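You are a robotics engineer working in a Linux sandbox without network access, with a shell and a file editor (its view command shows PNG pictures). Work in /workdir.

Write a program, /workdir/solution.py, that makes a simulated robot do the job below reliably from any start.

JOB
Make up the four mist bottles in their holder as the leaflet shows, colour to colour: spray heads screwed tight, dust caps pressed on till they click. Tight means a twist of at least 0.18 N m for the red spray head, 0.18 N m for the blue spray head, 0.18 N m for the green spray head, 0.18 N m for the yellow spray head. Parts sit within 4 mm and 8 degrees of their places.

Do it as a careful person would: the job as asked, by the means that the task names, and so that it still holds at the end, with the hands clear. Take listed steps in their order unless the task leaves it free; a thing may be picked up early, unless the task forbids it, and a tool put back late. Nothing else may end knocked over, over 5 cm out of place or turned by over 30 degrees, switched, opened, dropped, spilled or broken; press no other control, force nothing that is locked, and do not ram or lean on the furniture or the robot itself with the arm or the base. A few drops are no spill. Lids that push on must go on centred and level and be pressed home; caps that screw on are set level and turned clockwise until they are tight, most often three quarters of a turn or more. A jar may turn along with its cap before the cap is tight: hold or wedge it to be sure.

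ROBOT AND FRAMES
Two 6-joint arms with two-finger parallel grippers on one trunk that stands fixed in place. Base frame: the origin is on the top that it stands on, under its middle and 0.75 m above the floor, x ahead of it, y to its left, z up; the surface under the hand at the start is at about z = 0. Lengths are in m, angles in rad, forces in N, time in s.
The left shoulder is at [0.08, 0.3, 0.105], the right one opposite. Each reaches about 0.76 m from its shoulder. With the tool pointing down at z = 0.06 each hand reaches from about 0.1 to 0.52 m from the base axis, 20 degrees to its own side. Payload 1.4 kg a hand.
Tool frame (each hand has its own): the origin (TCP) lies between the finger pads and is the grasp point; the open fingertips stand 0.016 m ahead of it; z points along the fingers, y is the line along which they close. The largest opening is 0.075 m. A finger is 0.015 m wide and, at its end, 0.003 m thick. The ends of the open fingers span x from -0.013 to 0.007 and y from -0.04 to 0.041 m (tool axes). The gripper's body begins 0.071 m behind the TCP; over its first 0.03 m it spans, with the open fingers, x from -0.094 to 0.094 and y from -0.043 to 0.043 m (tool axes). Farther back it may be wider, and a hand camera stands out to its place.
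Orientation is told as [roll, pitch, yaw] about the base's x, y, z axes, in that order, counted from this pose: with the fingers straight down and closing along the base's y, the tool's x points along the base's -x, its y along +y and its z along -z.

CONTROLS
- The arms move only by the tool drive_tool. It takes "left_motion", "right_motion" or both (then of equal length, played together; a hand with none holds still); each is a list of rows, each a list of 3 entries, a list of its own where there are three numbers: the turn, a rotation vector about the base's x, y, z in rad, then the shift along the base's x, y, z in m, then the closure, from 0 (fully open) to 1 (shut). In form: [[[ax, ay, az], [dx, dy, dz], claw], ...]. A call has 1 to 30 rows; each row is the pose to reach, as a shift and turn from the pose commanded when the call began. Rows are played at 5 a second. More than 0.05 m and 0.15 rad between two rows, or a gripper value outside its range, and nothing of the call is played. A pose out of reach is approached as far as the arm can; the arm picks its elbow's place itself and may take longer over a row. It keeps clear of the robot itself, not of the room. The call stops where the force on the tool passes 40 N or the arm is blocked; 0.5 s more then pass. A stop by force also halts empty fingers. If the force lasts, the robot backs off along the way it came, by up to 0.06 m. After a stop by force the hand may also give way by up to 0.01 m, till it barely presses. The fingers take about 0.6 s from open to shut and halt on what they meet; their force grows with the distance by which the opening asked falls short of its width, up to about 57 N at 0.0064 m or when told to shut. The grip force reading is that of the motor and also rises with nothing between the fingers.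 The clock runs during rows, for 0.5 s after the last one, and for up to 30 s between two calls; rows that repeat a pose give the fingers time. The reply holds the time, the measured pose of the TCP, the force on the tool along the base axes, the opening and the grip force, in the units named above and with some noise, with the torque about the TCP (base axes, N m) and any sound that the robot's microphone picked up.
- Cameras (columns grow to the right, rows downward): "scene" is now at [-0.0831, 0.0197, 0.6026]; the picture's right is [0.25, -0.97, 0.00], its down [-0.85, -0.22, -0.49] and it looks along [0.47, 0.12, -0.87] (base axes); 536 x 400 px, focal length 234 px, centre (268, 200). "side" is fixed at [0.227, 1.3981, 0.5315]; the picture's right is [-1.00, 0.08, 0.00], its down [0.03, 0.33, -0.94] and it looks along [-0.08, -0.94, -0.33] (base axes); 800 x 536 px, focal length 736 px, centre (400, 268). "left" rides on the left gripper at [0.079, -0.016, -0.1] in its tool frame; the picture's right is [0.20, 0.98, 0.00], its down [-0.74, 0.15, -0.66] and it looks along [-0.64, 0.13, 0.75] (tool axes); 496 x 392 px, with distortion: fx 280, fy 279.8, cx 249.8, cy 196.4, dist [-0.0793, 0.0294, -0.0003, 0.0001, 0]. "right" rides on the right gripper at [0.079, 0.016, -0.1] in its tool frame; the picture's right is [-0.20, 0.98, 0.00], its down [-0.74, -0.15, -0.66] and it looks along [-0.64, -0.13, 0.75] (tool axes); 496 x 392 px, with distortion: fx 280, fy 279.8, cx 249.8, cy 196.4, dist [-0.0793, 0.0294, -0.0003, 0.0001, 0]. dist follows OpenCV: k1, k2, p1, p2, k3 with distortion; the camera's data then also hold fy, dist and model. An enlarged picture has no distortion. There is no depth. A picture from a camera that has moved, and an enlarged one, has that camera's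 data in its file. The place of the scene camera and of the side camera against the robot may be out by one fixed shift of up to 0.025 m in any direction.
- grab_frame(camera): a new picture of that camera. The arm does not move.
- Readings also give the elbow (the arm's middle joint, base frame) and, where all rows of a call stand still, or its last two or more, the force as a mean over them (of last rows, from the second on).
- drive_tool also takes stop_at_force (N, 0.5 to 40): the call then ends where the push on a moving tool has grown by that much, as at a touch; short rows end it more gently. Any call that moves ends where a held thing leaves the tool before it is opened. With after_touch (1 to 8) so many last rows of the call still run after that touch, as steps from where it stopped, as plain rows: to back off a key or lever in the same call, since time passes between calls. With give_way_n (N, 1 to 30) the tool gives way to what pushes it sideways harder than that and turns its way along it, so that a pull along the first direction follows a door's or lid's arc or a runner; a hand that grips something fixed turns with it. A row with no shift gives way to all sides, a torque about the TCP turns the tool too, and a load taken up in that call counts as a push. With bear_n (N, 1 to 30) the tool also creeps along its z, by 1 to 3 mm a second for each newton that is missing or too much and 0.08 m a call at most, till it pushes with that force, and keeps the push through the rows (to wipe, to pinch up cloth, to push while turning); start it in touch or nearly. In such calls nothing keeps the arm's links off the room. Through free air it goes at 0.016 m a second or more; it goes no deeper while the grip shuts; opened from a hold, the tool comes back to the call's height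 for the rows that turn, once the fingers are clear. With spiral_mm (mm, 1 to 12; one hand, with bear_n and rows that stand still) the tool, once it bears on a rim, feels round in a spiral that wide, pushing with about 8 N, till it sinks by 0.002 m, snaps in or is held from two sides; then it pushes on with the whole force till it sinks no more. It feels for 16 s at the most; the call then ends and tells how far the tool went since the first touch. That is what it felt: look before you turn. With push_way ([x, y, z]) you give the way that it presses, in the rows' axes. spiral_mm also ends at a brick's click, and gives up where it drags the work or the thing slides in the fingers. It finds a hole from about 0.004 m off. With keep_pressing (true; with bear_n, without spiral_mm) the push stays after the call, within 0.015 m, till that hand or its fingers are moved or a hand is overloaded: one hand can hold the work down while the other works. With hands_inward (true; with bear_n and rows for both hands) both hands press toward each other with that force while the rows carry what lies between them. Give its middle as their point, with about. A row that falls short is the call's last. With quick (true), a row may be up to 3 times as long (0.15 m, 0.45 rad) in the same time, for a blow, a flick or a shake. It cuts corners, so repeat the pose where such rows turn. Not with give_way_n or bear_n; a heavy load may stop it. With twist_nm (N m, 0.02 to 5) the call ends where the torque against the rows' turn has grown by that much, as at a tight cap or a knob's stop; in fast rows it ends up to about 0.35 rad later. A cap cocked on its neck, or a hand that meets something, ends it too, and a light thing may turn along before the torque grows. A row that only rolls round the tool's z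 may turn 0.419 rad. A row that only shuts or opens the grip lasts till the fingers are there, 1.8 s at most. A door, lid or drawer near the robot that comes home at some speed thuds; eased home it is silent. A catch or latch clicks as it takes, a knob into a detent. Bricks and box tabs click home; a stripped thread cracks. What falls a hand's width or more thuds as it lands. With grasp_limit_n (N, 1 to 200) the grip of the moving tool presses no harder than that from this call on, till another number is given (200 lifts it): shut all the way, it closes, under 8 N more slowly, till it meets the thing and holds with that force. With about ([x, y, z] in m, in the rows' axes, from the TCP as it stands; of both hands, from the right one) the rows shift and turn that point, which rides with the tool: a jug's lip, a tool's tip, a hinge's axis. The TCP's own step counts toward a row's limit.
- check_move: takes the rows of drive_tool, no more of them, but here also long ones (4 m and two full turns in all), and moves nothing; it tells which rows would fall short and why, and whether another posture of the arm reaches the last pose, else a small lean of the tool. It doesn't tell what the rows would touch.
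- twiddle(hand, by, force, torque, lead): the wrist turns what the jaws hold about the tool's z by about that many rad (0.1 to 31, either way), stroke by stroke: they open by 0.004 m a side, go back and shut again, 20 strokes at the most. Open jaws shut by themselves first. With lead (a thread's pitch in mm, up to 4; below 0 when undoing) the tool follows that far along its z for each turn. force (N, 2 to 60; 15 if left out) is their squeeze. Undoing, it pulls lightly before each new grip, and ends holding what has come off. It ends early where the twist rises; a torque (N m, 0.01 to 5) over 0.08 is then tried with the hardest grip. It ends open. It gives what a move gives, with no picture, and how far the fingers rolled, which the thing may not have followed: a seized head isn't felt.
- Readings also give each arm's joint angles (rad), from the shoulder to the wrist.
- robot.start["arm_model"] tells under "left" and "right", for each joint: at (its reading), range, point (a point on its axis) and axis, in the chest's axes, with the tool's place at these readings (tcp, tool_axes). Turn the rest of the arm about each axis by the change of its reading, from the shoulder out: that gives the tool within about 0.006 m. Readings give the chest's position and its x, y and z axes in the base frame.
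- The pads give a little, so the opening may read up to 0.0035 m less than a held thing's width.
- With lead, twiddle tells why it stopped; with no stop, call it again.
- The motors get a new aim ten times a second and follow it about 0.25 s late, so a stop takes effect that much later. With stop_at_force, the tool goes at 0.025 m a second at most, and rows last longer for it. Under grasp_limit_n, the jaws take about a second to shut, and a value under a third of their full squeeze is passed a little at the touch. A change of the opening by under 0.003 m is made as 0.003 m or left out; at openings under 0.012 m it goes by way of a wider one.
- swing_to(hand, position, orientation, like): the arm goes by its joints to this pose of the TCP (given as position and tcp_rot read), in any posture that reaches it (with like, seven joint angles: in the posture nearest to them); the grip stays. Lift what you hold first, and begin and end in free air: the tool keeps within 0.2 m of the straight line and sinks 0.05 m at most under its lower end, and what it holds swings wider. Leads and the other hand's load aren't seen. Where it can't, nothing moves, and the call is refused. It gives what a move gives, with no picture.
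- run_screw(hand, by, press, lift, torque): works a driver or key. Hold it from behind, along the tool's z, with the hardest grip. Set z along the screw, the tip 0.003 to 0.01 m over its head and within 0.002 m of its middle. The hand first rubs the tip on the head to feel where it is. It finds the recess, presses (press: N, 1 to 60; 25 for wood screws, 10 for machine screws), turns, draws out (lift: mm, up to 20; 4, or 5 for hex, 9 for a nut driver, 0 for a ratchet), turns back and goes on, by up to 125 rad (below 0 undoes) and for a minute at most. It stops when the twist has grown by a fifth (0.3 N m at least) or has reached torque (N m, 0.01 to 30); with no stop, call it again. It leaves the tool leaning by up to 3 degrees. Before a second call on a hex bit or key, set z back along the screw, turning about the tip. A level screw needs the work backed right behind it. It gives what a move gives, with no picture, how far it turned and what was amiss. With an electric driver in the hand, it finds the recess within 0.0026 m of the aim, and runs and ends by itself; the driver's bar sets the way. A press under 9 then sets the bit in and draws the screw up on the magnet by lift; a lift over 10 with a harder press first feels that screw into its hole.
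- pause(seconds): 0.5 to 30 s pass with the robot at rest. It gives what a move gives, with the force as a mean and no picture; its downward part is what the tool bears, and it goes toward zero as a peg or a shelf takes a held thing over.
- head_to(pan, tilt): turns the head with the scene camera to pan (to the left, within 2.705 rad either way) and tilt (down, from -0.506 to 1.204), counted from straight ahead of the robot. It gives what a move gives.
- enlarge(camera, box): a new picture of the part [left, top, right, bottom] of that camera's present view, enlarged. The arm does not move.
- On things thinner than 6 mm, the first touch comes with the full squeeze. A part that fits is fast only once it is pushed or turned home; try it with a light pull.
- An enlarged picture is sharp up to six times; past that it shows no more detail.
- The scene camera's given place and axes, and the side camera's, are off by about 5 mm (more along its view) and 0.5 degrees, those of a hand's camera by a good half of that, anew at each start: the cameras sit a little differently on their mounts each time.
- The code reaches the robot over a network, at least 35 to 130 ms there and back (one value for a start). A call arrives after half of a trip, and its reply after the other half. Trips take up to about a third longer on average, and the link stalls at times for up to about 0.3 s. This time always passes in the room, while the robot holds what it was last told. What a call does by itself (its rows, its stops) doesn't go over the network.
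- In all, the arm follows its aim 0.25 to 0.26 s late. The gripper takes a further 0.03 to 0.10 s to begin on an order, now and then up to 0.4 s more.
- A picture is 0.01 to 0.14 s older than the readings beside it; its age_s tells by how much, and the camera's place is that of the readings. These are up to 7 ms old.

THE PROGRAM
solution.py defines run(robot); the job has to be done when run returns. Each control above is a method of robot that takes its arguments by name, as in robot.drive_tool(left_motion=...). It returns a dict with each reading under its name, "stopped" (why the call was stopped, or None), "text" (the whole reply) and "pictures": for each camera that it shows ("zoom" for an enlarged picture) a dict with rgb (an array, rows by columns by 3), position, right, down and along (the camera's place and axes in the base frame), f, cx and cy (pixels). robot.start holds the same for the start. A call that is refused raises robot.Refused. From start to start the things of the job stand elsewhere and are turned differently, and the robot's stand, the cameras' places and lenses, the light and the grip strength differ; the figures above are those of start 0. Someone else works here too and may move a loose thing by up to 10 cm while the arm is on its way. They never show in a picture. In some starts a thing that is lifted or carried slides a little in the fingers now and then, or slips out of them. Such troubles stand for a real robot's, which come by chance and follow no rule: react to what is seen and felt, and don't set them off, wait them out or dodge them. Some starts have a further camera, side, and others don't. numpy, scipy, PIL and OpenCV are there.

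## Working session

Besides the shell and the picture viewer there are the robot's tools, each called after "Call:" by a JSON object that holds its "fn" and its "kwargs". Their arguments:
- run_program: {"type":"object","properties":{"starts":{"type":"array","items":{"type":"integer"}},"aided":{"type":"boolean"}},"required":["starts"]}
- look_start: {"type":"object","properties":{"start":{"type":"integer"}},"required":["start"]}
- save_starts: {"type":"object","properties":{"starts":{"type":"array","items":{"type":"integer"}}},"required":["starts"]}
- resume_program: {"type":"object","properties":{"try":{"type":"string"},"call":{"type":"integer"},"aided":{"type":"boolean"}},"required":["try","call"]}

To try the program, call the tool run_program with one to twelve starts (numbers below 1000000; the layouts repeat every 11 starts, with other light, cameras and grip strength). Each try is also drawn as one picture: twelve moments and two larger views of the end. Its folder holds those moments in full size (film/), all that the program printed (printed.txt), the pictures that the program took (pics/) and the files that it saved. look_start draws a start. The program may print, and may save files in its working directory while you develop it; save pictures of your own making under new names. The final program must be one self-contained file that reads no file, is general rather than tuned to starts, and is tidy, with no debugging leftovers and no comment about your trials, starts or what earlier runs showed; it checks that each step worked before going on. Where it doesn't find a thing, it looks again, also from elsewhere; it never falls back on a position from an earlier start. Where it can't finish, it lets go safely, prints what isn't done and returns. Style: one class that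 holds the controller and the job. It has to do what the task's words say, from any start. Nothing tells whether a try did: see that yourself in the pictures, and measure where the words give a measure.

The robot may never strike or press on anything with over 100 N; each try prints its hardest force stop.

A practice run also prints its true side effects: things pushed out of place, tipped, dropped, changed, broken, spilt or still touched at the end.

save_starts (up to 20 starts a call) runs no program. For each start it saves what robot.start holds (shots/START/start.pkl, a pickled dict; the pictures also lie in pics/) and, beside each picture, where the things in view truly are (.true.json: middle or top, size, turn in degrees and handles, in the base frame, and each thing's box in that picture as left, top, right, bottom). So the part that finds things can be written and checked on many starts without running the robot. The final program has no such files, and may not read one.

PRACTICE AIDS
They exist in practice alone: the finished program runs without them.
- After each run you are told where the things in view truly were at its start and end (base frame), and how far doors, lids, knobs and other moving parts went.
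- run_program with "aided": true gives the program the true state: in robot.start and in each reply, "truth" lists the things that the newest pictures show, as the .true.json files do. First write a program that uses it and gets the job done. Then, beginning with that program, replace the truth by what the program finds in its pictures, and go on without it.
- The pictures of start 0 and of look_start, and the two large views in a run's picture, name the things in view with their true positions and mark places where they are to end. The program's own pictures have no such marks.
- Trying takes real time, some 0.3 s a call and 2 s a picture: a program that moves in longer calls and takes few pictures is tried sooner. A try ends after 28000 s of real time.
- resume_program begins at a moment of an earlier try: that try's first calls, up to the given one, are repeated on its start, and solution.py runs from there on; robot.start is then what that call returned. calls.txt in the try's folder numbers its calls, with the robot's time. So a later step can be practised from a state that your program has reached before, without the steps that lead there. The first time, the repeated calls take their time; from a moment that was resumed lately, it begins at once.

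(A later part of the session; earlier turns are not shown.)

Call:
{"fn": "resume_program", "kwargs": {"try": "049_start116", "call": 1180, "aided": true}}

```text
start 116: the program ran to its end; ended at 2138 s after 306 calls; force stops 0; side effects: none; picture: runs/053_start116/film.png
truly, at the start (base frame, m): bottle holder middle [0.361, 0.022, 0.02], turned 97.0 degrees; red mist bottle middle [0.223, 0.397, 0.068], turned -138.0 degrees; dip tube middle [0.381, -0.288, 0.077], turned -98.0 degrees; blue mist bottle middle [0.135, 0.037, 0.068], turned -118.0 degrees; dip tube middle [0.375, -0.336, 0.077], turned -98.0 degrees; green mist bottle middle [0.355, 0.25, 0.068], turned 53.0 degrees; dip tube middle [0.369, -0.383, 0.077], turned -98.0 degrees; yellow mist bottle middle [0.2, 0.125, 0.068], turned 179.0 degrees; dip tube middle [0.362, -0.431, 0.077], turned -98.0 degrees; red spray head middle [0.26, -0.172, 0.013], turned -180.0 degrees; red dust cap middle [0.293, -0.411, 0.012], turned 136.0 degrees; blue spray head middle [0.154, -0.226, 0.013], turned -77.0 degrees; blue dust cap middle [0.092, -0.033, 0.012], turned 102.0 degrees; green spray head middle [0.346, -0.216, 0.013], turned 35.0 degrees; green dust cap middle [0.136, -0.391, 0.012], turned 33.0 degrees; yellow spray head middle [0.486, -0.251, 0.013], turned -119.0 degrees
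truly, at the end (base frame, m): bottle holder middle [0.364, 0.023, 0.02], turned 96.0 degrees; red mist bottle middle [0.377, -0.09, 0.073], turned 65.0 degrees; dip tube middle [0.378, -0.089, 0.09], turned -133.0 degrees; blue mist bottle middle [0.368, -0.013, 0.073], turned -142.0 degrees; dip tube middle [0.369, -0.013, 0.09], turned -117.0 degrees; green mist bottle middle [0.362, 0.06, 0.073], turned -51.0 degrees; dip tube middle [0.363, 0.06, 0.09], turned -98.0 degrees; yellow mist bottle middle [0.354, 0.136, 0.073], turned 133.0 degrees; dip tube middle [0.355, 0.135, 0.09], turned -127.0 degrees; red spray head middle [0.377, -0.09, 0.147], turned 36.0 degrees; red dust cap middle [0.293, -0.411, 0.012], turned 136.0 degrees; blue spray head middle [0.368, -0.013, 0.147], turned -60.0 degrees; blue dust cap middle [0.092, -0.033, 0.012], turned 102.0 degrees; green spray head middle [0.362, 0.06, 0.147], turned 93.0 degrees; green dust cap middle [0.136, -0.391, 0.012], turned 33.0 degrees; yellow spray head middle [0.354, 0.136, 0.147], turned -30.0 degrees
green spray head True 1
```

```bash
cd /workdir/dev; cat opts.json; echo; wc -l ../src/*.py; cat build.py; awk 'length>120{print FILENAME":"FNR}' ../src/[a-y]*.py; ls /workdir/runs | tail -5
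```

```text
{"do": "/workdir/dev/x22.py", "resume": {"561.6": "/workdir/runs/049_start109/ck/t449.pkl", "498.8": "/workdir/runs/049_start111/ck/t379.pkl", "259.4": "/workdir/runs/049_start113/ck/t172.pkl", "1707.8": "/workdir/runs/049_start116/ck/t1181.pkl"}, "maxfail": 12}
    90 ../src/a2_const.py
   263 ../src/a_head.py
   138 ../src/b2_plan.py
   356 ../src/b_vision.py
   173 ../src/c_est.py
   287 ../src/d_see.py
   226 ../src/e_plan.py
    99 ../src/f_move.py
   128 ../src/g_job.py
   417 ../src/h_ops.py
     4 ../src/y_run.py
   192 ../src/z_log.py
  2373 total
import glob,sys
def core(): return ''.join(open(f).read() for f in sorted(glob.glob('/workdir/src/[a-y]*.py'),key=lambda f:f.replace('_','0')))
if __name__=='__main__':
    s=core();open('/workdir/dev/core.py','w').write(s)
    if len(sys.argv)>1:
        if sys.argv[1]!='final': s+=open('/workdir/src/z_log.py').read()
        open('/workdir/solution.py','w').write(s)
    print(s.count('\n'),'lines')
../src/a2_const.py:59
../src/b2_plan.py:48
../src/b2_plan.py:50
../src/b2_plan.py:52
../src/b2_plan.py:54
../src/b2_plan.py:68
../src/b2_plan.py:70
../src/b2_plan.py:127
../src/b_vision.py:97
../src/b_vision.py:154
../src/b_vision.py:213
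../src/d_see.py:94
../src/d_see.py:219
../src/e_plan.py:26
../src/e_plan.py:33
../src/e_plan.py:169
../src/g_job.py:82
../src/h_ops.py:175
../src/h_ops.py:344
049_start117
050_start113
051_start111
052_start109
053_start116
```

```bash
cd /workdir/src; cat a_head.py a2_const.py
```

```text
"""Makes up four mist bottles in their holder: bottles, dip tubes, spray heads, dust caps.

One Kalman filter holds the errors of both arms and of the cameras together with the pose of
every thing.  It is fed by fitting the outlines of the things to enlarged pictures.  Grips and
paths are chosen with the arms' own kinematics and a model of what stands on the table.
Poses are 4 x 4 matrices; a round part has its z along its axis, from its foot or open end up.
"""
import contextlib
import functools
import itertools
import math
from types import SimpleNamespace as Record

import cv2
import numpy as np
from scipy.sparse.csgraph import dijkstra
from scipy.spatial import ConvexHull
from scipy.spatial.transform import Rotation

X, Y, Z = np.eye(3)


# ---------------------------------------------------------------- poses

def pose(place=(0, 0, 0), axes=np.eye(3)):
    place, axes = np.asarray(place, float), np.asarray(axes, float)
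    result = np.zeros(np.broadcast_shapes(place.shape[:-1], axes.shape[:-2]) + (4, 4))
    result[..., :3, :3], result[..., :3, 3], result[..., 3, 3] = axes, place, 1
    return result


def turn(axis, angle):
    """Rotation about the x (0), y (1) or z (2) axis by one angle or many."""
    result = pose(np.zeros(np.shape(angle) + (3,)))
    i, j = (axis + 1) % 3, (axis + 2) % 3
    result[..., i, i] = result[..., j, j] = np.cos(angle)
    result[..., j, i], result[..., i, j] = np.sin(angle), -np.sin(angle)
    return result


def inverse(frame):
    back = np.swapaxes(frame[..., :3, :3], -1, -2)
    return pose(-(back @ frame[..., :3, 3:])[..., 0], back)


def carry(frame, points):
    return points @ np.swapaxes(frame[..., :3, :3], -1, -2) + frame[..., None, :3, 3]


def nudged(frame, step):
    """The frame shifted by step[:3] and turned about its own origin by step[3:]."""
    return pose(frame[:3, 3] + step[:3], Rotation.from_rotvec(step[3:]).as_matrix() @ frame[:3, :3])


def between(start, end):
    """The step that nudges start into end."""
    spin = Rotation.from_matrix(end[:3, :3] @ start[:3, :3].T).as_rotvec()
    return np.r_[end[:3, 3] - start[:3, 3], spin]


def unit(vectors):
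    return vectors / (np.linalg.norm(vectors, axis=-1, keepdims=True) + 1e-12)


def lever(arm):
    """Maps a small shift and turn at one point to that at a point `arm` away."""
    result = np.eye(6)
    result[:3, 3:] = np.cross(arm, np.eye(3))
    return result


def twice(axes):
    return np.kron(np.eye(2), axes)


def heading(vector):
    return math.atan2(vector[1], vector[0])


def angle_between(a, b):
    return math.acos(np.clip(unit(a) @ unit(b), -1, 1))


# ---------------------------------------------------------------- the arms

DOWN = turn(1, math.pi)
AXES = (2, 1, 1, 1, 0, 2)
LINKS = pose([(0, 0, 0), (0.02, 0, 0), (0, 0, 0.264), (-0.06, 0, 0.245), (0, 0, 0.074), (0, 0, 0)])
TOOL = pose((0.044, 0, 0.1663))
UPPER_ARM, FOREARM, FOREARM_BEND = 0.264, math.hypot(0.06, 0.245), math.atan2(0.06, 0.245)
LOWEST = np.array([-2.58, -1.536, 0.035, -1.536, -1.536, -2.06])
HIGHEST = np.array([2.58, 2.06, 3.054, 1.536, 1.536, 2.06])
STIFFNESS = np.array([80, 80, 80, 10, 10, 10])
BACKLASH = np.array([0.001, 0.004, 0.0035, 0.003, 0.002, 0.001])    # by which friction holds a joint behind its aim
MASSES = ((1, 1.5, (0, 0, 0.132)), (2, 1.0, (-0.03, 0, 0.122)), (3, 0.45, (0, 0, 0.037)),
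          (3, 0.35, (0, 0, 0.074)), (5, 0.7, (0.005, 0, 0.07)))
CAMERA_MOUNTS = {"left": nudged(pose(), np.array([0.0786, -0.0163, -0.0996, -0.5995, -0.4882, 1.3039])),
                 "right": nudged(pose(), np.array([0.0786, 0.0163, -0.0996, -0.5154, -0.6323, 1.6898]))}


def link_frames(base, joints):
    """Frames of the six links and of the tool, for one set of joint angles or many."""
    joints = np.asarray(joints, float)
    frames = [base]
    for index, axis in enumerate(AXES):
        frames.append(frames[-1] @ LINKS[index] @ turn(axis, joints[..., index]))
    return np.stack(frames[1:] + [frames[-1] @ TOOL], axis=-3)


def tool_pose(base, joints):
    return link_frames(base, joints)[..., 6, :, :]


def solve_joints(base, tool):
    """Elbow-up joint angles for tool poses; not a number where the arm is too short."""
    tool = inverse(base) @ tool
    x, y, z = np.moveaxis((tool @ inverse(TOOL))[..., :3, 3], -1, 0)
    swing = np.arctan2(y, x)
    wrist = turn(2, -swing) @ tool
    pitch = (np.arctan2(wrist[..., 0, 2], wrist[..., 2, 2]) + math.pi / 2) % math.tau - math.pi / 2
    out, up = np.hypot(x, y) - 0.02 - 0.074 * np.sin(pitch), z - 0.074 * np.cos(pitch)
    cosine = (out ** 2 + up ** 2 - UPPER_ARM ** 2 - FOREARM ** 2) / (2 * UPPER_ARM * FOREARM)
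    bend = np.arccos(np.where(abs(cosine) <= 1, cosine, np.nan))
    shoulder = np.arctan2(out, up) - np.arctan2(FOREARM * np.sin(bend), UPPER_ARM + FOREARM * cosine)
    elbow = bend + FOREARM_BEND
    return np.stack([swing, shoulder, elbow, pitch - shoulder - elbow,
                     np.arcsin(np.clip(-wrist[..., 1, 2], -1, 1)),
                     np.arctan2(wrist[..., 1, 0], wrist[..., 1, 1])], axis=-1)


def joint_room(joints):
    """Angle left to the nearest joint limit, a stretched elbow or a wrist over the arm's base."""
    shoulder, elbow, pitch = np.moveaxis(np.cumsum(joints[..., 1:4], axis=-1), -1, 0)
    out = 0.02 + UPPER_ARM * np.sin(shoulder) + FOREARM * np.sin(elbow - FOREARM_BEND)
    room = np.minimum(joints - LOWEST, HIGHEST - joints).min(axis=-1)
    room = np.minimum(room, (joints[..., 2] - FOREARM_BEND - 0.25) / 2)
    return np.nan_to_num(np.minimum(room, (out + 0.074 * np.sin(pitch) - 0.055) * 5), nan=-1)


def joint_axes(frames):
    return np.stack([frames[..., index, :3, axis] for index, axis in enumerate(AXES)], axis=-2)


def jacobian(frames, point):
    axes = joint_axes(frames)
    return np.hstack([np.cross(axes, point - frames[:6, :3, 3]), axes]).T


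def weight_torques(frames):
    axes, torques = joint_axes(frames), np.zeros(frames.shape[:-3] + (6,))
    for link, mass, centre in MASSES:
        reach = carry(frames[..., link, :, :], np.array([centre])) - frames[..., :link + 1, :3, 3]
        torques[..., :link + 1] += (np.cross(reach, -9.81 * mass * Z) * axes[..., :link + 1, :]).sum(-1)
    return torques


# ---------------------------------------------------------------- shapes

TINT, DARK, PLAIN = range(3)    # inside an edge: the thing's colour, darker, or just different
FACETS = 32
AROUND = np.c_[turn(2, np.arange(FACETS) * math.tau / FACETS)[:, :3, 0]]


def spaced(a, b, step):
    count = max(1, round(np.linalg.norm(b - a) / step))
    return a + np.outer((np.arange(count) + 0.5) / count, b - a)


def edge_rows(points, along, face, other_face, outward, tone, marked):
    columns = [np.broadcast_to(column, points.shape) for column in (points, along, face, other_face, outward)]
    return np.hstack(columns + [np.tile([tone, marked], (len(points), 1))])


def solid(corners, tone=None, step=0.01, taper=np.nan):
    """A convex piece: its planes, bounds, skin points and edges.  Only round ones have a taper."""
    corners = np.asarray(corners, float)
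    hull = ConvexHull(corners)
    edges, skin = [np.zeros((0, 17))], [corners]
    for face, (triangle, neighbours) in enumerate(zip(hull.simplices, hull.neighbors)):
        for index, other in enumerate(neighbours):
            a, b = corners[np.delete(triangle, index)]
            normals = hull.equations[[face, other], :3]
            if tone is not None and face < other and normals[0] @ normals[1] < 0.9999:
                edges.append(edge_rows(spaced(a, b, step), unit(b - a), *normals, unit(normals.sum(0)), tone, 0))
        a, b, c = corners[triangle]
        count = math.ceil(max(np.linalg.norm([b - a, c - a, c - b], axis=1)) / step * 1.5)
        mix = np.array([(i, j) for i in range(count + 1) for j in range(count + 1 - i)]) / count
        skin.append(a + mix @ [b - a, c - a])
    skin = np.vstack(skin)
    skin = skin[np.unique(np.round(skin / step), axis=0, return_index=True)[1]]
    planes = hull.equations[np.unique(hull.equations.round(5) + 0.0, axis=0, return_index=True)[1]]
    return Record(planes=np.resize(planes, (FACETS + 2, 4)), edges=np.vstack(edges), taper=taper,
                  corners=corners, skin=np.vstack([corners, skin]) if np.isnan(taper) else skin,
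                  middle=(corners.max(0) + corners.min(0)) / 2, half=np.ptp(corners, axis=0) / 2)


def block(xs, ys, zs, tone=None, step=0.01):
    return solid(list(itertools.product(xs, ys, zs)), tone, step)


def lathe(spans, tone=None, step=0.01, centre=(0, 0, 0)):
    """Solids of revolution from spans (lower z, lower radius, upper z, upper radius) in mm."""
    return [solid(np.vstack([AROUND * r0 + z0 * Z, AROUND * r1 + z1 * Z]) / 1000 + centre, tone, step,
                  (r1 - r0) / (z1 - z0)) for z0, r0, z1, r1 in spans]


def ring(centre, radius, face, outward, tone):
    """A drawn circle on a face; face and outward are given as (radial, axial)."""
    face, outward = (radial * AROUND + axial * Z for radial, axial in (face, outward))
    return edge_rows(centre + radius * AROUND, np.cross(Z, AROUND), face, face, outward, tone, 1)


def shape(solids, marks=(), slender=False):
    """Of a slender shape, one view does not tell how far it leans toward the camera."""
    low = np.min([each.middle - each.half for each in solids], axis=0)
    high = np.max([each.middle + each.half for each in solids], axis=0)
    return Record(solids=solids, slender=slender, planes=np.array([each.planes for each in solids]),
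                  edges=np.vstack([each.edges for each in solids] + list(marks)),
                  middle=(low + high) / 2, radius=np.linalg.norm(high - low) / 2,
                  corners=np.array(list(itertools.product(*zip(low, high)))))


COLOURS = ("red", "blue", "green", "yellow")    # the holder's holes in the leaflet's order
HOLES = np.outer(np.arange(4) - 1.5, 0.076 * X)
SLOTS = np.outer(np.arange(4) - 1.5, 0.048 * X)
HOLDER_TOP, RACK_TOP = 0.0384, 0.127
SHAPES = {
    "bottle": shape(
        lathe([(0, 19.4, 3.6, 23), (3.6, 23, 104, 23), (104, 23, 110.8, 21.2), (110.8, 21.2, 121, 10.4),
               (121, 10.4, 123, 10.4), (123, 11, 135, 11)], PLAIN, 0.005),
        [ring(0.1016 * Z, 0.0232, (1, 0), (0, 1), TINT), ring(0.042 * Z, 0.0232, (1, 0), (0, -1), TINT),
         ring(0.135 * Z, 0.00845, (0, 1), (1, 0), DARK)]),
    "tube": shape(
        lathe([(0, 2, 104.7, 2)], PLAIN, 0.004)
        + lathe([(104.7, 3.6, 110.3, 6.3), (110.3, 6.3, 116, 6.8), (116, 10.5, 117.7, 10.5), (117.7, 4.9, 131.6, 4.9)],
                PLAIN, 0.003), slender=True),
    "head": shape(lathe([(0, 15, 16.3, 15), (16.3, 15, 17.9, 13.4), (17.9, 9.2, 25.5, 9.2), (25.5, 8.1, 43.8, 6.9)],
                        TINT, 0.0025)),
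    "cap": shape(lathe([(0, 11.6, 29.3, 11.6), (29.3, 11.6, 30.2, 10.7)], TINT, 0.0025)),
    "holder": shape(
        [block((-0.156, 0.156), (-0.036, 0.036), (0, HOLDER_TOP), DARK)],
        [ring(hole + HOLDER_TOP * Z, 0.02455, (0, 1), (1, 0), DARK) for hole in HOLES]),
    "rack": shape(
        [block((-0.1, 0.1), (-0.03, 0.03), (0, 0.0053), DARK),
         block((-0.1, 0.1), (-0.0158, 0.0158), (RACK_TOP - 0.005, RACK_TOP), DARK)]
        + [block((0.0942 * end, 0.1 * end), (-0.0155, 0.0155), (0, RACK_TOP), DARK) for end in (-1, 1)]),
    "leaflet": shape([block((-0.2115, 0.2115), (0, 0.002), (0, 0.303), PLAIN, 0.015)]),
}

# Sections of a finger from its tip to its root, in mm: z, x of its back edge, y of its inner and outer face.
FINGER = ((15.4, -4.8, 0, 2.8), (4.5, -14.4, 0, 4.7), (-9.8, -27.3, 0.6, 7.25), (-18.2, -35, 1.2, 10),
          (-42, -56.6, 2.7, 20.1), (-55, -94, 3, 33), (-71, -94, 3, 33))


def finger(side, gap=0.0, steps=(0.004, 0.007, 0.009, 0.012, 0.018, 0.018)):
    sections = [np.array(list(itertools.product((back, 5.9), (side * inner, side * outer), (z,)))) / 1000
                + side * gap / 2 * Y for z, back, inner, outer in FINGER]
    return [solid(np.vstack([a, b]), DARK, step) for a, b, step in zip(sections, sections[1:], steps)]


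FINGERS = {side: shape(finger(side)) for side in (-1, 1)}
SHAPES["jaws"] = shape(finger(-1, 0.075, [0.003] * 4) + finger(1, 0.075, [0.003] * 4))
SHAPES["jaws"].edges = SHAPES["jaws"].edges[SHAPES["jaws"].edges[:, 2] > -0.041]
PALM = shape([block((-0.094, 0.008), (-0.046, 0.046), (-0.09, -0.071), step=0.018)]
             + lathe([(-140, 32, -90, 32), (-200, 40, -140, 40)], step=0.02, centre=(-0.044, 0, 0)))
HAND_CAMERAS = {side: shape([block((0.074, 0.1), (-0.018 * side - 0.013, -0.018 * side + 0.013), (-0.122, -0.096)),
                             solid(list(itertools.product((-0.02,), (-0.008, 0.008), (-0.15, -0.13)))
                                   + list(itertools.product((0.078,), (-0.018 * side - 0.005, -0.018 * side + 0.005),
                                                            (-0.122, -0.11))), step=0.015)])
                for side in (-1, 1)}
LIMBS = ((0, shape(lathe([(-105, 50, 42, 50)], step=0.03))),
         (1, shape([block((-0.035, 0.035), (-0.042, 0.042), (-0.035, 0.3), step=0.03)])),
         (2, shape([block((-0.095, 0.02), (-0.04, 0.04), (-0.02, 0.06), step=0.03),
                    block((-0.095, -0.025), (-0.038, 0.038), (0.06, 0.28), step=0.03)])),
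         (3, shape([block((-0.05, 0.035), (-0.04, 0.04), (-0.03, 0.05), step=0.02),
                    block((-0.093, 0.04), (-0.031, 0.031), (0.043, 0.105), step=0.015)])))
FIXTURES = ([(shape(lathe([(0, 46, 70, 46)])), pose()),
             (shape([block((-0.025, 0.025), (-0.022, 0.022), (0, 0.43))]), pose(0.05 * Z) @ turn(1, -0.29))]
            + [(shape([block((-0.036, 0.036), (-0.1, 0.1), (0, 0.006))]), pose((0.06, y, 0))) for y in (-0.3, 0.3)])


FOOT = shape([block((-0.043, 0.043), (-0.108, 0.108), (-0.105, -0.028))])    # an arm's base, with a margin
OUT_OF_BOUNDS = shape([block((-1, 1.2), (-1.2, 1.2), (-0.2, -0.002), step=1),
                       block((-0.17, -0.02), (-0.07, 0.09), (0.42, 0.7), step=1)])    # the table and the head
# The robot may refuse to take a hand this close to its trunk, its mast and the other arm's base.
SHUNNED = {side: [(None, shape(lathe([(0, 56, 80, 56)])), pose()), (None, FOOT, pose((0.06, -0.3 * side, 0.105))),
                  (None, shape([block((-0.034, 0.034), (-0.031, 0.031), (0, 0.43), step=1)]), FIXTURES[1][1])]
           for side in (-1, 1)}
EASEL = turn(0, math.radians(-30))
BACKDROP = shape([block((-0.2, 0.2), (0.06, 0.22), (0, 0.1), step=1),
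                  block((-1.2, 1.2), (0.22, 0.3), (0, 0.45), step=1)])    # the leaflet's stand and the wall
SPOTS = np.array(list(itertools.product(np.arange(-0.06, 0.66, 0.04), np.arange(-0.84, 0.85, 0.04), [0.015])))


def arm_shapes(side, gap):
    """An arm's shapes from the fingers back, as (link, shape, frame in that link)."""
    return ([(6, FINGERS[each], pose(each * gap / 2 * Y)) for each in (-1, 1)]
            + [(6, PALM, pose()), (6, HAND_CAMERAS[side], pose())]
            + [(link, form, pose()) for link, form in LIMBS[::-1]])


NAMES = {"bottle": "mist bottle", "tube": "dip tube", "head": "spray head", "cap": "dust cap",
         "holder": "bottle holder", "rack": "tube rack", "leaflet": "leaflet", "jaws": "jaws"}
DRIFT = np.array([0.003, 0.003, 0.003, 0.004, 0.004, 0.004])    # joint errors that change with the posture
SAG = (0, 0.003, 0.005, 0.005, 0.015, 0.005)    # rad of unread bending for each N m
WELL_READ = ((0.14, 0, 0), (0.36, 0, 0), (0.24, 0, 0.1), (0.24, -0.15, -0.05), (0.24, 0.15, -0.05))    # from a shoulder
FIT_FLOOR = np.array([0.0002] * 3 + [0.004] * 3)    # no single fit is trusted beyond this

# The ways in which each kind of thing can rest on the table, with its coloured middle over the origin.
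LYING = turn(1, math.pi / 2)
INVERTED = {kind: pose(height * Z) @ turn(0, math.pi)
            for kind, height in (("bottle", 0.135), ("head", 0.0438), ("cap", 0.03))}
RESTS = {"bottle": (pose((-0.072, 0, 0.023)) @ LYING, pose(), INVERTED["bottle"]),
         "tube": (pose((-0.1, 0, 0.002)) @ turn(1, math.radians(85.8)),),
         "head": (pose((-0.017, 0, 0.0189)) @ turn(1, math.radians(105.8)), pose(), INVERTED["head"]),
         "cap": (pose((-0.015, 0, 0.0116)) @ LYING, pose()),
         "holder": (pose(),), "rack": (pose(),), "leaflet": (EASEL,)}
MIDDLES = {"bottle": 0.072, "tube": 0.1, "head": 0.018, "cap": 0.015}
# These look alike either way round.
FLIPS = {"cap": INVERTED["cap"], "holder": turn(2, math.pi), "rack": turn(2, math.pi)}
# The ways, counted from its seat, in which a head can hang on a neck and a bottle can lean in a hole.
TIPPED = {kind: [pose(), *(turn(2, angle) @ tip @ turn(2, -angle) for tip in tips for angle in np.arange(10) * math.tau / 10)]
          for kind, tips in (("head", [pose((0.0013, 0, 0.006)) @ turn(1, 0.58)]),
                             ("bottle", [pose(0.031 * Z) @ turn(1, lean) @ pose((0.02 * lean - 0.031) * Z)
                                         for lean in (0.13, 0.28)]))}
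LABEL = shape(lathe([(42, 23, 102, 23)]))
GOOD_FIT = {"head": 0.62, "cap": 0.62, "holder": 0.68, "bottle": 0.6, "rack": 0.66, "tube": 0.64, "leaflet": 0.5}


# Standard errors by which a thing may have moved unnoticed: in the jaws, on the table, on another thing.
SLIP = np.array([0.003, 0.0003, 0.003, 0.012, 0.1, 0.012])
SHOVE = np.array([0.005, 0.005, 0.0008, 0.015, 0.015, 0.12])
PLAY = np.array([0.002, 0.002, 0.003, 0.05, 0.05, 0.01])
HOME_PLAY = np.array([0.0002, 0.0002, 0.0005, 0.004, 0.004, 0.001])    # of a part that is screwed or pressed home


def on_table(place, yaw):
    """Standard errors of a thing that rests on the table."""
    return np.array([place, place, 0.0004, 0.008, 0.008, yaw])


def is_upright(frame):
    return abs(frame[2, 2]) > 0.7


def laid_down(kind, frame):
    """The rest pose on the table that is nearest to a frame."""
    if kind not in MIDDLES:
        return pose(frame[:3, 3] * (1, 1, 0)) @ turn(2, heading(frame[:3, 0])) @ RESTS[kind][0]
    middle = pose((frame[:3, 3] + MIDDLES[kind] * frame[:3, 2]) * (1, 1, 0))
    if is_upright(frame) and kind != "tube":
        return middle @ (INVERTED[kind] if frame[2, 2] < 0 else pose())
    return middle @ turn(2, heading(frame[:3, 2])) @ RESTS[kind][0]
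```

```bash
cd /workdir/src; cat g_job.py h_ops.py y_run.py
```

```text
    # ------------------------------------------------------------ getting to know the table

    def look(self, camera, wanted, points=None, margin=0.03):
        """Looks at some points, or at all that a hand's camera shows, and gives the things seen."""
        if camera == "scene":
            self.face(points)
        return self.see(self.shoot(camera, points, margin), wanted)

    def take_view(self, arm, target, ranges=(0.2, 0.26), owners=(), used=(), along=None, margin=0.02):
        """Takes a hand's camera to where it sees a point and tells whether it got there."""
        posture = self.viewpoint(arm, target, ranges, owners, used, along, margin)
        return posture is not None and self.travel(arm, posture, optional=True)

    def view_by_either(self, target, **wishes):
        """The free arm, nearer one first, that could be taken to see a point."""
        for arm in sorted(self.arms, key=lambda arm: np.linalg.norm(target - arm.base[:3, 3])):
            self.park(self.other(arm))
            if not arm.held and self.take_view(arm, target, **wishes):
                return arm
        return None

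    def open_spots(self):
        """Points just over the table where a part might lie within reach."""
        world = obstacles(self.bodies())
        free = distances(carry(world.inverse, SPOTS), world.sizes[:, None]).min(0) > 0.005
        if self.leaflet.known:
            x, y, _ = carry(EASEL @ inverse(self.frame(self.leaflet)), SPOTS).T
            free &= (y < np.where(abs(x) < 0.22, 0, 0.2)) & (x < 0.85)
        return SPOTS[free & np.array([self.distance(spot) < 0.66 for spot in SPOTS])]

    def hunt(self, wanted, near):
        """Seeks parts with the scene camera, then with the hands' where that could not see, then everywhere."""
        spots = self.open_spots()
        apart, unseen = np.linalg.norm(spots[:, None] - spots, axis=2), np.ones(len(spots), bool)
        for by_hand, everywhere in ((False, True), (True, False), (True, True)):
            left = unseen | everywhere
            for _ in range(16):
                if all(thing.known for thing in wanted) or not left.any():
                    break
                appeal = (apart[:, left] < 0.14).sum(1) - 50 * np.linalg.norm(spots - near, axis=1)
                index = np.where(left, appeal, -np.inf).argmax()
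                left &= apart[index] > 0.06
                if not by_hand:
                    self.face(spots[index][None])
                    view = self.shoot("scene", spots[index][None], 0.2)
                elif arm := self.view_by_either(spots[index], ranges=(0.26, 0.34)):
                    view = self.shoot(arm.name)
                else:
                    continue
                self.see(view)
                self.search(view)
                framed = in_frame(view, project(view, spots), 20) & (apart[index] < 0.35)
                shown = framed & unhidden(view, spots, self.screens(view, None, spots[index], 0.35))
                unseen &= ~shown
                left &= ~(shown if by_hand else framed)

    def find_stands(self, wanted):
        """Seeks large things with the scene camera, if need be with the arms swung aside."""
        for swing in (0.0, 0.7, -0.6):
            if not all(thing.known for thing in wanted):
                for arm in self.arms:
                    self.park(arm, swing)
                views = [self.turn_head(pan, 0.95) for pan in (0.7, -0.7, 0.0)]
                for thing in wanted:
                    if not thing.known:
                        self.find_large(thing, views)

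    def calibrate(self, arm):
        """Learns the errors of an arm and its camera from views of its jaws and of what has been found."""
        things = [thing for thing in self.things if thing.known and thing.kind in ("head", "cap", "holder", "bottle")]
        places = np.array([self.bounds(thing).mean(0) for thing in things])
        crowd = (np.linalg.norm(places[:, None] - places, axis=2) < 0.2).sum(1).astype(float)
        crowd -= 25 * (np.linalg.norm(places - arm.base[:3, 3], axis=1) - 0.35).clip(0)
        used, good = [], 0
        self.put(self.jaws, arm, pose(), [1e-4] * 6)
        self.jaws.known = False
        self.park(self.other(arm))
        for _ in range(9):
            index = crowd.argmax()
            crowd -= 2 * (np.linalg.norm(places - places[index], axis=1) < 0.1)
            if self.take_view(arm, places[index], (0.28, 0.36), [things[index]], used, margin=0.025 + 0.02 / (1 + good)):
                used.append(arm.joints)
                view = self.shoot(arm.name)
                result = self.measure(view, self.jaws)
                if result and result.quality > 0.7 and result.surprise < 25:
                    self.believe(result)
                good += len(self.see(view)) >= 2
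                self.search(view)
            if good == 4:
                break

    def make_out_ends(self, thing, along):
        """Looks along one of its axes at a thing whose two ends have not been told apart."""
        used = []
        for _ in range(4):
            if thing.sense > 0.6:
                return
            points = self.bounds(thing)
            arm = self.view_by_either(points.mean(0), owners=[thing], used=used, along=self.frame(thing)[:3, along])
            if arm:
                used.append(arm.joints)
                self.look(arm.name, [thing], points)

    def get_ready(self):
        for arm in self.arms:
            self.move(arm, [arm.joints - (0, 0.8, 0, 0, 0, 0), PARK])
        self.find_stands([self.holder, self.leaflet, self.rack])
        for thing in (self.holder, self.rack):
            if not thing.known:
                raise RuntimeError(f"the {thing.name} was not found")
        for tube, slot in zip(self.tubes, SLOTS):
            self.put(tube, self.rack, pose(slot + 0.011 * Z), [0.0012, 0.0012, 0.0004, 0.01, 0.01, 0.001])
        for pan in (0.0, -0.7, 0.7):
            self.search(self.turn_head(pan, 0.95))
        for arm in self.arms:
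            self.calibrate(arm)
        for arm in self.arms:
            self.park(arm)
        for pan in (0.7, -0.7, 0.0):
            self.turn_head(pan, 0.95)
            self.see(self.shoot("scene", self.bounds(self.holder), 0.08))
        self.hunt(self.bottles + self.heads + self.caps, self.frame(self.holder)[:3, 3])
        self.make_out_ends(self.holder, 1)
        self.holder.sense = math.inf
        standing = [self.bounds(thing) for thing in self.things if thing.known]
        standing += [carry(frame, form.corners) for form, frame in FIXTURES[2:]]
        self.desk = ConvexHull(np.vstack(standing)[:, :2]).equations

    # ------------------------------------------------------------ handling parts

    def lose(self, thing):
        """Forgets where a thing is; one that has left the jaws is taken to have fallen straight down."""
        if thing.parent in self.arms:
            thing.parent.held = None
            landings = [(parent, local) for parent, local in ((thing.support, thing.seat), thing.origin)
                        if parent and self.misfit(thing, self.frame(parent) @ local)[0] < 0.008]
            if landings:
                self.put(thing, *landings[0], PLAY)
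            else:
                self.put(thing, None, laid_down(thing.kind, self.frame(thing)), on_table(0.01, 0.2))
        thing.known = thing.done = False

    def is_there(self, thing):
        """Tells whether the scene camera shows a thing where it was, or at least does not gainsay that."""
        thing.known, thing.missed = True, False
        thing.known = thing in self.look("scene", [thing], self.bounds(thing)) or not thing.missed
        return thing.known

    def find(self, thing):
        """Seeks a thing that was not where it should be: first where it stood, then everywhere."""
        for arm in self.arms:
            self.park(arm)
        thing.known = thing.parent is not None
        for stand in (self.holder, self.rack):
            if not self.is_there(stand):
                self.find_moved(stand)
        if not (thing.known and self.is_there(thing)):
            self.hunt([thing], self.frame(thing)[:3, 3])
        if not thing.known:
            thing.tries += 2
            raise RuntimeError(f"the {thing.name} was not found")

    def find_moved(self, stand):
        """Seeks the holder or the rack anew and keeps it the same way round."""
        before, sense = self.frame(stand), stand.sense
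        self.find_stands([stand])
        if not stand.known:
            self.put(stand, None, before, on_table(0.005, 0.05))
        if stand.local[:3, 0] @ before[:3, 0] < 0:
            self.flip(stand)
        stand.sense = sense

    def watch(self, arm, wanted, points, sure=lambda: True, wide=False):
        """Looks with a hand's camera, then from elsewhere, until the wanted things are seen well enough.

        A wide look only checks that none of them is missing from where it should show.
        """
        unseen, other = list(wanted), self.other(arm)
        for thing in wanted:
            thing.missed = False
        for camera in (arm.name, "scene", other.name):
            if camera != other.name or self.take_view(other, points.mean(0), owners=wanted):
                sought = [thing for thing in wanted if thing in unseen or thing is arm.held]
                seen = self.look(camera, sought, None if wide and camera == arm.name else points)
                if missed := [thing for thing in wanted if thing.missed]:
                    seen += self.look(camera, missed, points, 0.15)
                unseen = [thing for thing in unseen if thing not in seen]
                if sure() and not any(thing.missed or not wide for thing in unseen):
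                    break
        if wide:
            self.park(other)
        for thing in unseen:
            if thing.missed:
                if thing is not arm.held:
                    self.lose(thing)
                raise RuntimeError(f"the {thing.name} is not where it should be")

    def line_up(self, arm, aim, wanted, points, sure=lambda: True):
        """Looks and corrects until the hand is where aim() wants it."""
        for _ in range(3):
            self.settle(arm, aim())
            self.watch(arm, wanted, points, sure)
            if np.linalg.norm(between(self.frame(arm), aim())[:3]) < 0.0025 and sure():
                break
        self.park(self.other(arm))
        self.settle(arm, aim())

    def holds(self, arm, way):
        return way.widths[0] - 0.004 < arm.gap < way.widths[1] + 0.003

    def check_grip(self, arm):
        if not self.holds(arm, arm.held.way):
            raise RuntimeError(f"the {arm.held.name} has slipped")

    def goal(self, part):
        return self.frame(part.support) @ part.seat

    def earlier(self, part):
        """The parts of the same bottle that have to be in place before this one."""
        return next(stack[:stack.index(part)] for stack in self.stacks if part in stack)

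    def covered(self, part):
        """The tube that a head is going to hide, as a list."""
        return self.earlier(part)[1:] if part.kind == "head" else []

    def misfit(self, thing, goal):
        """How far a thing is off a pose: sideways, upward, and in the lean of its axis."""
        frame = self.frame(thing)
        off = (frame - goal)[:3] @ np.r_[thing.form.middle, 1]
        return math.hypot(*off[:2]), off[2], angle_between(frame[:3, 2], goal[:3, 2])

    def is_seated(self, part):
        aside, above, lean = self.misfit(part, self.goal(part))
        highest = 0.006 if part.kind in ("head", "cap") else 0.0035
        return self.is_fast(part) or (part.parent is part.support and aside < 0.004 and -0.013 < above < highest
                                      and lean < STYLES[part.kind].lean)

    def pick_up(self, part):
        if part.kind == "cap" and part.parent is None:
            self.make_out_ends(part, 2)
        arm, part.way, grip = self.plan_pick(part, self.goal(part))
        planned, way = self.frame(part), part.way
        off = self.standoff(arm, planned @ grip, part)
        self.set_jaws(arm, way.opening)
        self.reach(arm, pose(off) @ planned @ grip)
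        self.watch(arm, [part], self.bounds(part), wide=True)
        change = between(planned, self.frame(part))
        if np.linalg.norm(change[:3]) > 0.012 or np.linalg.norm(change[3:]) > 0.25:
            return
        gripped = carry(self.frame(part), way.centred.mean(0) + np.outer((-0.02, 0.02), Z))
        self.line_up(arm, lambda: pose(0.03 * unit(off)) @ self.frame(part) @ grip, [part], gripped)
        self.settle(arm, self.frame(part) @ grip)
        self.set_jaws(arm, 0, way.force)
        if not self.holds(arm, way):
            self.loosen(part, self.leeway(part))
            raise RuntimeError(f"the jaws missed the {part.name}")
        if part.parent:
            self.loosen(part.parent, 0.2 * self.leeway(part.parent))
        self.take_hold(arm, part)
        arm.retreat = pose(way.lift * Z) @ self.frame(arm)
        self.withdraw(arm)
        self.check_grip(arm)
        self.loosen(part, 0.4 * SLIP)
        self.look(arm.name, [part], self.bounds(part))

    def take_hold(self, arm, part):
        """The flat jaws have brought the part to the middle between them."""
        part.origin, part.clicked = (part.parent, part.local), False
        self.hand_over(part, arm)
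        arm.held, offsets = part, part.way.centred @ part.local[:3, :3].T
        self.loosen(part, [0.001, 0.003, 0.001, 0.05, 0.02, 0.05 if len(offsets) > 1 else 0.3])
        rows = np.array([lever(offset)[1] for offset in offsets]) @ self.selector(part.slot)
        self.observe(rows, -(part.local[:3, 3] + offsets)[:, 1], np.full(len(rows), 0.0003 if len(rows) > 1 else 0.002))

    def deliver(self, part):
        """Puts a held part in its place, or on the table where another grip can take it on."""
        arm = part.parent
        spin, merit = self.plan_place(arm, self.goal(part)) if part.way is STYLES[part.kind] else (None, 0)
        if merit < 0.1 or part.tries % 3 == 2:
            rest = self.plan_rest(arm, self.goal(part))
            if rest.merit > (merit + 0.05 if merit < 0.1 else 0.1):
                if part.tries % 3 == 2:
                    part.tries, part.sense = part.tries + 1, 0.0
                return self.lay_aside(arm, rest.frame)
        if merit <= 0:
            raise RuntimeError(f"the {part.name} cannot be brought to its place")
        return self.put_down(arm, part.support, part.seat @ spin)

    def lay_aside(self, arm, rest):
        thing = arm.held
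        spin, merit = self.plan_place(arm, rest)
        if merit <= 0:
            raise RuntimeError(f"the {thing.name} cannot be put down")
        self.reach(arm, pose(thing.way.lift * Z) @ rest @ spin @ inverse(thing.local))
        for height in (0.02, 0.001):
            self.loosen(thing, 0.3 * SLIP)
            self.look(arm.name, [thing])
            self.settle(arm, pose(height * Z) @ rest @ spin @ inverse(thing.local), rounds=3)
        self.release(arm, None, laid_down(thing.kind, self.frame(thing)), on_table(0.003, 0.06))

    def put_down(self, arm, support, seat):
        """Lowers the held part onto its seat; where it catches on the rim, it is twisted, then lifted and tried again."""
        part, way = arm.held, arm.held.way
        rim = way.entry[0] - 0.008

        def aim(height, angle=0.0):
            return pose(height * Z) @ self.frame(support) @ seat @ turn(2, angle) @ inverse(part.local)

        def line_up(height):
            opening = carry(self.goal(part), np.outer((rim - 0.025, rim + 0.035), Z))
            self.line_up(arm, lambda: aim(height), [part, support], opening,
                         lambda: self.doubt(part, support, rim - height) < way.sure)

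        def is_within(height):
            self.loosen(part, 0.3 * SLIP)
            self.unsettle(support, 0.2)
            self.look(arm.name, [part, support])
            aside, above, lean = self.misfit(part, self.goal(part))
            return aside < 0.006 and above < height and lean < way.lean

        self.reach(arm, aim(way.lift))
        self.check_grip(arm)
        self.loosen(part, 0.4 * SLIP)
        self.watch(arm, [part, support] + self.covered(part), self.bounds(part, support), wide=True)
        for height in way.entry[:-1]:
            line_up(height)
        for attempt in range(4):
            if attempt:
                self.slide(arm, aim(way.entry[-1] + 0.004), touching=True)
                self.check_grip(arm)
                self.unsettle(support, 0.6)
            line_up(way.entry[-1])
            self.slide(arm, aim(way.drop), 0.3)
            if self.misfit(part, self.goal(part))[1] < way.slack + 0.003:
                self.settle(arm, aim(way.drop), rounds=2)
            if is_within(way.snug):
                break
            if self.twist(arm, np.array([aim(way.drop, angle) for angle in WIGGLE])) and is_within(way.snug):
                break
        else:
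            if not is_within(way.slack):
                raise RuntimeError(f"the {part.name} does not go onto its seat")
        self.release(arm, support, seat, 0.4 * PLAY)

    def twist(self, arm, tools):
        """Wiggles a part that rests close over its seat through those tool poses that are free."""
        part = arm.held
        tools = tools[self.ease(arm, tools, arm.gap, self.world(arm), 0.001) > 0]
        if len(tools) < 3 or self.misfit(part, self.goal(part))[1] > part.way.slack + 0.002:
            return False
        self.move(arm, solve_joints(arm.base, tools), 0.4, touching=True)
        return True

    def release(self, arm, parent, local, sigmas):
        """Opens the jaws, draws back, and makes sure that the thing has stayed."""
        thing = arm.held
        self.set_jaws(arm, thing.way.opening)
        arm.held = None
        arm.retreat = pose(self.standoff(arm, self.frame(arm), thing)) @ self.frame(arm)
        self.put(thing, parent, local, sigmas)
        thing.daring = 0.0
        if parent:
            self.loosen(self.holder, 0.2 * SHOVE)
        self.withdraw(arm)
        self.watch(arm, [thing], self.bounds(thing))

    # ------------------------------------------------------------ screwing and pressing

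    def stroke(self, arm, head, grip, angles, push):
        """Grips a head, turns it while pressing the bottle down, lets go and turns back.

        Gives why the turn was stopped, if it was, and the angle that it reached.
        """
        way, hard = STYLES["screw"], push > LIGHT_PUSH
        self.line_up(arm, lambda: pose(self.frame(head)[:3, 3]) @ turn(2, angles[0]) @ grip, [head, head.support],
                     carry(self.frame(head), np.outer((-0.03, 0.04), Z)))
        self.set_jaws(arm, 0, 200 if hard else 25)
        if not self.holds(arm, way):
            raise RuntimeError(f"the jaws missed the {head.name}")
        sinks = np.minimum((angles[0] - angles) / math.tau * PITCH, max(head.local[2, 3] - HEAD_HOME, 0))
        tools = pose(self.frame(head)[:3, 3] - np.outer(sinks, Z)) @ turn(2, angles) @ grip
        postures = self.pushing(arm, tools, push)
        twist = np.clip(0.01 * push, *TIGHT) if hard else 0.15
        stopped = (self.follow(arm, postures[:1], 0.4, touching=True)
                   or self.follow(arm, postures[1:], 0.5 if hard else 0.9, touching=True, twist_nm=float(twist)))
        if not stopped:
            self.move(arm, solve_joints(arm.base, tools[-1:]), 0.6, touching=True)
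        reached = np.linalg.norm(tools[:, :3, :3] - self.frame(arm)[:3, :3], axis=(1, 2)).argmin()
        self.set_jaws(arm, way.opening)
        head.local = pose(-sinks[reached] * Z) @ head.local
        self.loosen(head, [0.0004, 0.0004, 0.001, 0.01, 0.01, 0])
        self.loosen(head.support, [0.0008, 0.0008, 0.0002, 0.008, 0.008, 0])
        self.loosen(self.holder, np.array([0.001, 0.001, 0, 0, 0, 0.006]) * (1 + hard))
        self.move(arm, solve_joints(arm.base, tools[reached::-1]))
        return stopped, angles[0] - angles[reached]

    def screw(self, head):
        """Turns a head down, and on until it has twice stopped the hand with the full twist."""
        way = STYLES["screw"]
        arm, grip, angles = self.plan_strokes(head)
        self.set_jaws(arm, way.opening)
        self.reach(arm, pose(self.frame(head)[:3, 3]) @ turn(2, angles[0]) @ grip @ pose(-way.back * Z))
        self.watch(arm, [head, head.support], self.bounds(head, head.support), wide=True)
        stops, stopped, turned, push = 0, None, 0.0, HARD_PUSH
        for _ in range(10 + math.ceil(30 / np.ptp(angles))):
            hard = bool(stopped) or head.local[2, 3] < HEAD_HOME + 0.0005 or turned > 19
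            stopped, angle = self.stroke(arm, head, grip, angles[:10] if hard else angles, push if hard else LIGHT_PUSH)
            if hard and stopped and "torque" not in stopped:
                push *= 0.9
            if push < 0.65 * HARD_PUSH:
                arm.barred.append(self.true_joints(arm))
                break
            tight = bool(hard and stopped and "torque" in stopped and head.local[2, 3] < HEAD_HOME + 0.004)
            stops, turned = stops + tight, turned + angle
            if tight and stops > 1 and angle < 0.6:
                self.put(head, head.support, pose(HEAD_HOME * Z), HOME_PLAY)
                return self.withdraw(arm)
        raise RuntimeError(f"the {head.name} does not get tight")

    def press(self, cap):
        """Presses a cap with the shut fingertips until it clicks."""
        way = STYLES["press"]
        arm, grip = self.plan_press(cap)

        def aim(height):
            return pose(self.frame(cap)[:3, 3] + height * Z) @ grip

        self.set_jaws(arm, 0)
        self.reach(arm, aim(way.lift))
        for force in (20, 27):
            self.line_up(arm, lambda: aim(0.008), [cap], self.bounds(cap))
            self.settle(arm, aim(0.0015))
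            if not self.follow(arm, self.pushing(arm, aim(-0.001)[None], force), 0.25, touching=True):
                self.move(arm, solve_joints(arm.base, aim(0.003)[None]), 0.5, touching=True)
            self.loosen(cap, [0.0005, 0.0005, 0.002, 0.03, 0.03, 0])
            self.loosen(self.holder, 0.2 * SHOVE)
            if cap.clicked:
                self.put(cap, cap.support, pose(CAP_HOME * Z), HOME_PLAY)
                return self.withdraw(arm)
        self.withdraw(arm)
        self.watch(arm, [cap, cap.support], self.bounds(cap, cap.support))
        if cap.local[2, 3] > CAP_HOME + 0.0007:
            raise RuntimeError(f"the {cap.name} does not click")
        return None

    # ------------------------------------------------------------ the job

    def attend(self, part):
        """Does whatever a part needs next until it is in its place and fast."""
        self.in_work = part
        for _ in range(10):
            if not part.known or not part.support.known:
                self.find(part.support if part.known else part)
            elif not all(each.done for each in self.earlier(part)):
                return self.let_go(part.parent) if part.parent in self.arms else None
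            elif part.parent in self.arms:
                self.deliver(part)
            elif not self.is_seated(part):
                self.pick_up(part)
            else:
                if part.kind == "head":
                    self.screw(part)
                elif part.kind == "cap":
                    self.press(part)
                part.done = True
                return None
        raise RuntimeError(f"the {part.name} does not get to its place")

    def next_part(self):
        """The part in a hand, else the least tried one of the earliest step that is left."""
        waiting = [next(((stage, part) for stage, part in enumerate(stack) if not part.done), None) for stack in self.stacks]
        waiting = [(stage, part) for stage, part in filter(None, waiting) if part.tries < PATIENCE]
        held = [arm.held for arm in self.arms if arm.held]
        return next(iter(held), None) or min(waiting, key=lambda each: (each[0], each[1].tries), default=(0, None))[1]

    def recover(self):
        """Frees the hands after something went wrong."""
        self.note(self.robot.pause(seconds=0.5))
        self.unsettle(self.in_work.support, 0.6)
        for arm in self.arms:
            if arm.held and not self.holds(arm, arm.held.way):
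                self.lose(arm.held)
            if not arm.held and arm.claw == 1:
                self.set_jaws(arm, min(arm.gap + 0.018, 0.075))
            self.withdraw(arm)
            if arm.held and arm.held.tries >= PATIENCE:
                self.let_go(arm)

    def let_go(self, arm):
        """Puts what a hand holds on the table."""
        for _ in range(3):
            with contextlib.suppress(*self.troubles):
                rest = self.plan_rest(arm) if arm.held else None
                if rest and rest.merit > 0:
                    self.lay_aside(arm, rest.frame)
        if arm.held:
            with contextlib.suppress(*self.troubles):
                lowered = pose(-self.bounds(arm.held)[:, 2].min() * Z) @ self.frame(arm)
                self.follow(arm, solve_joints(arm.base, lowered[None]), stop_at_force=8)
            self.lose(arm.held)
            self.set_jaws(arm, 0.075)

    def inspect(self):
        """With the hands clear, makes sure that what was done still holds."""
        for arm in self.arms:
            self.park(arm)
        for bottle, _, head, cap in self.stacks:
            shown = [part for part in (bottle, head, cap) if part.done]
            for part in shown:
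                part.missed = False
            seen = self.look("scene", shown, self.bounds(*shown)) if shown else []
            for part in shown:
                part.done = self.is_seated(part)
                if part.missed and part not in seen:
                    self.lose(part)

    def work(self):
        for _ in range(2):
            while part := self.next_part():
                if part.kind == "tube" and part.parent is self.rack:
                    self.share_out_tubes()
                    part = self.next_part()
                try:
                    self.attend(part)
                except self.troubles:
                    part.tries += 1
                    with contextlib.suppress(*self.troubles):
                        self.recover()
            self.inspect()
            if not self.next_part():
                break

    def run(self):
        try:
            self.get_ready()
            self.work()
        except self.troubles as trouble:
            print("Stopped:", trouble)
        for step, arm in itertools.product((self.let_go, self.park), self.arms):
            with contextlib.suppress(*self.troubles):
                step(arm)
        left = [f"{part.name} of the {colour} bottle" for colour, stack in zip(COLOURS, self.stacks)
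                for part in stack if not part.done]
        print("Not done: " + ", ".join(left) if left else "All four bottles are made up.")


def run(robot):
    MistBottleJob(robot).run()
```

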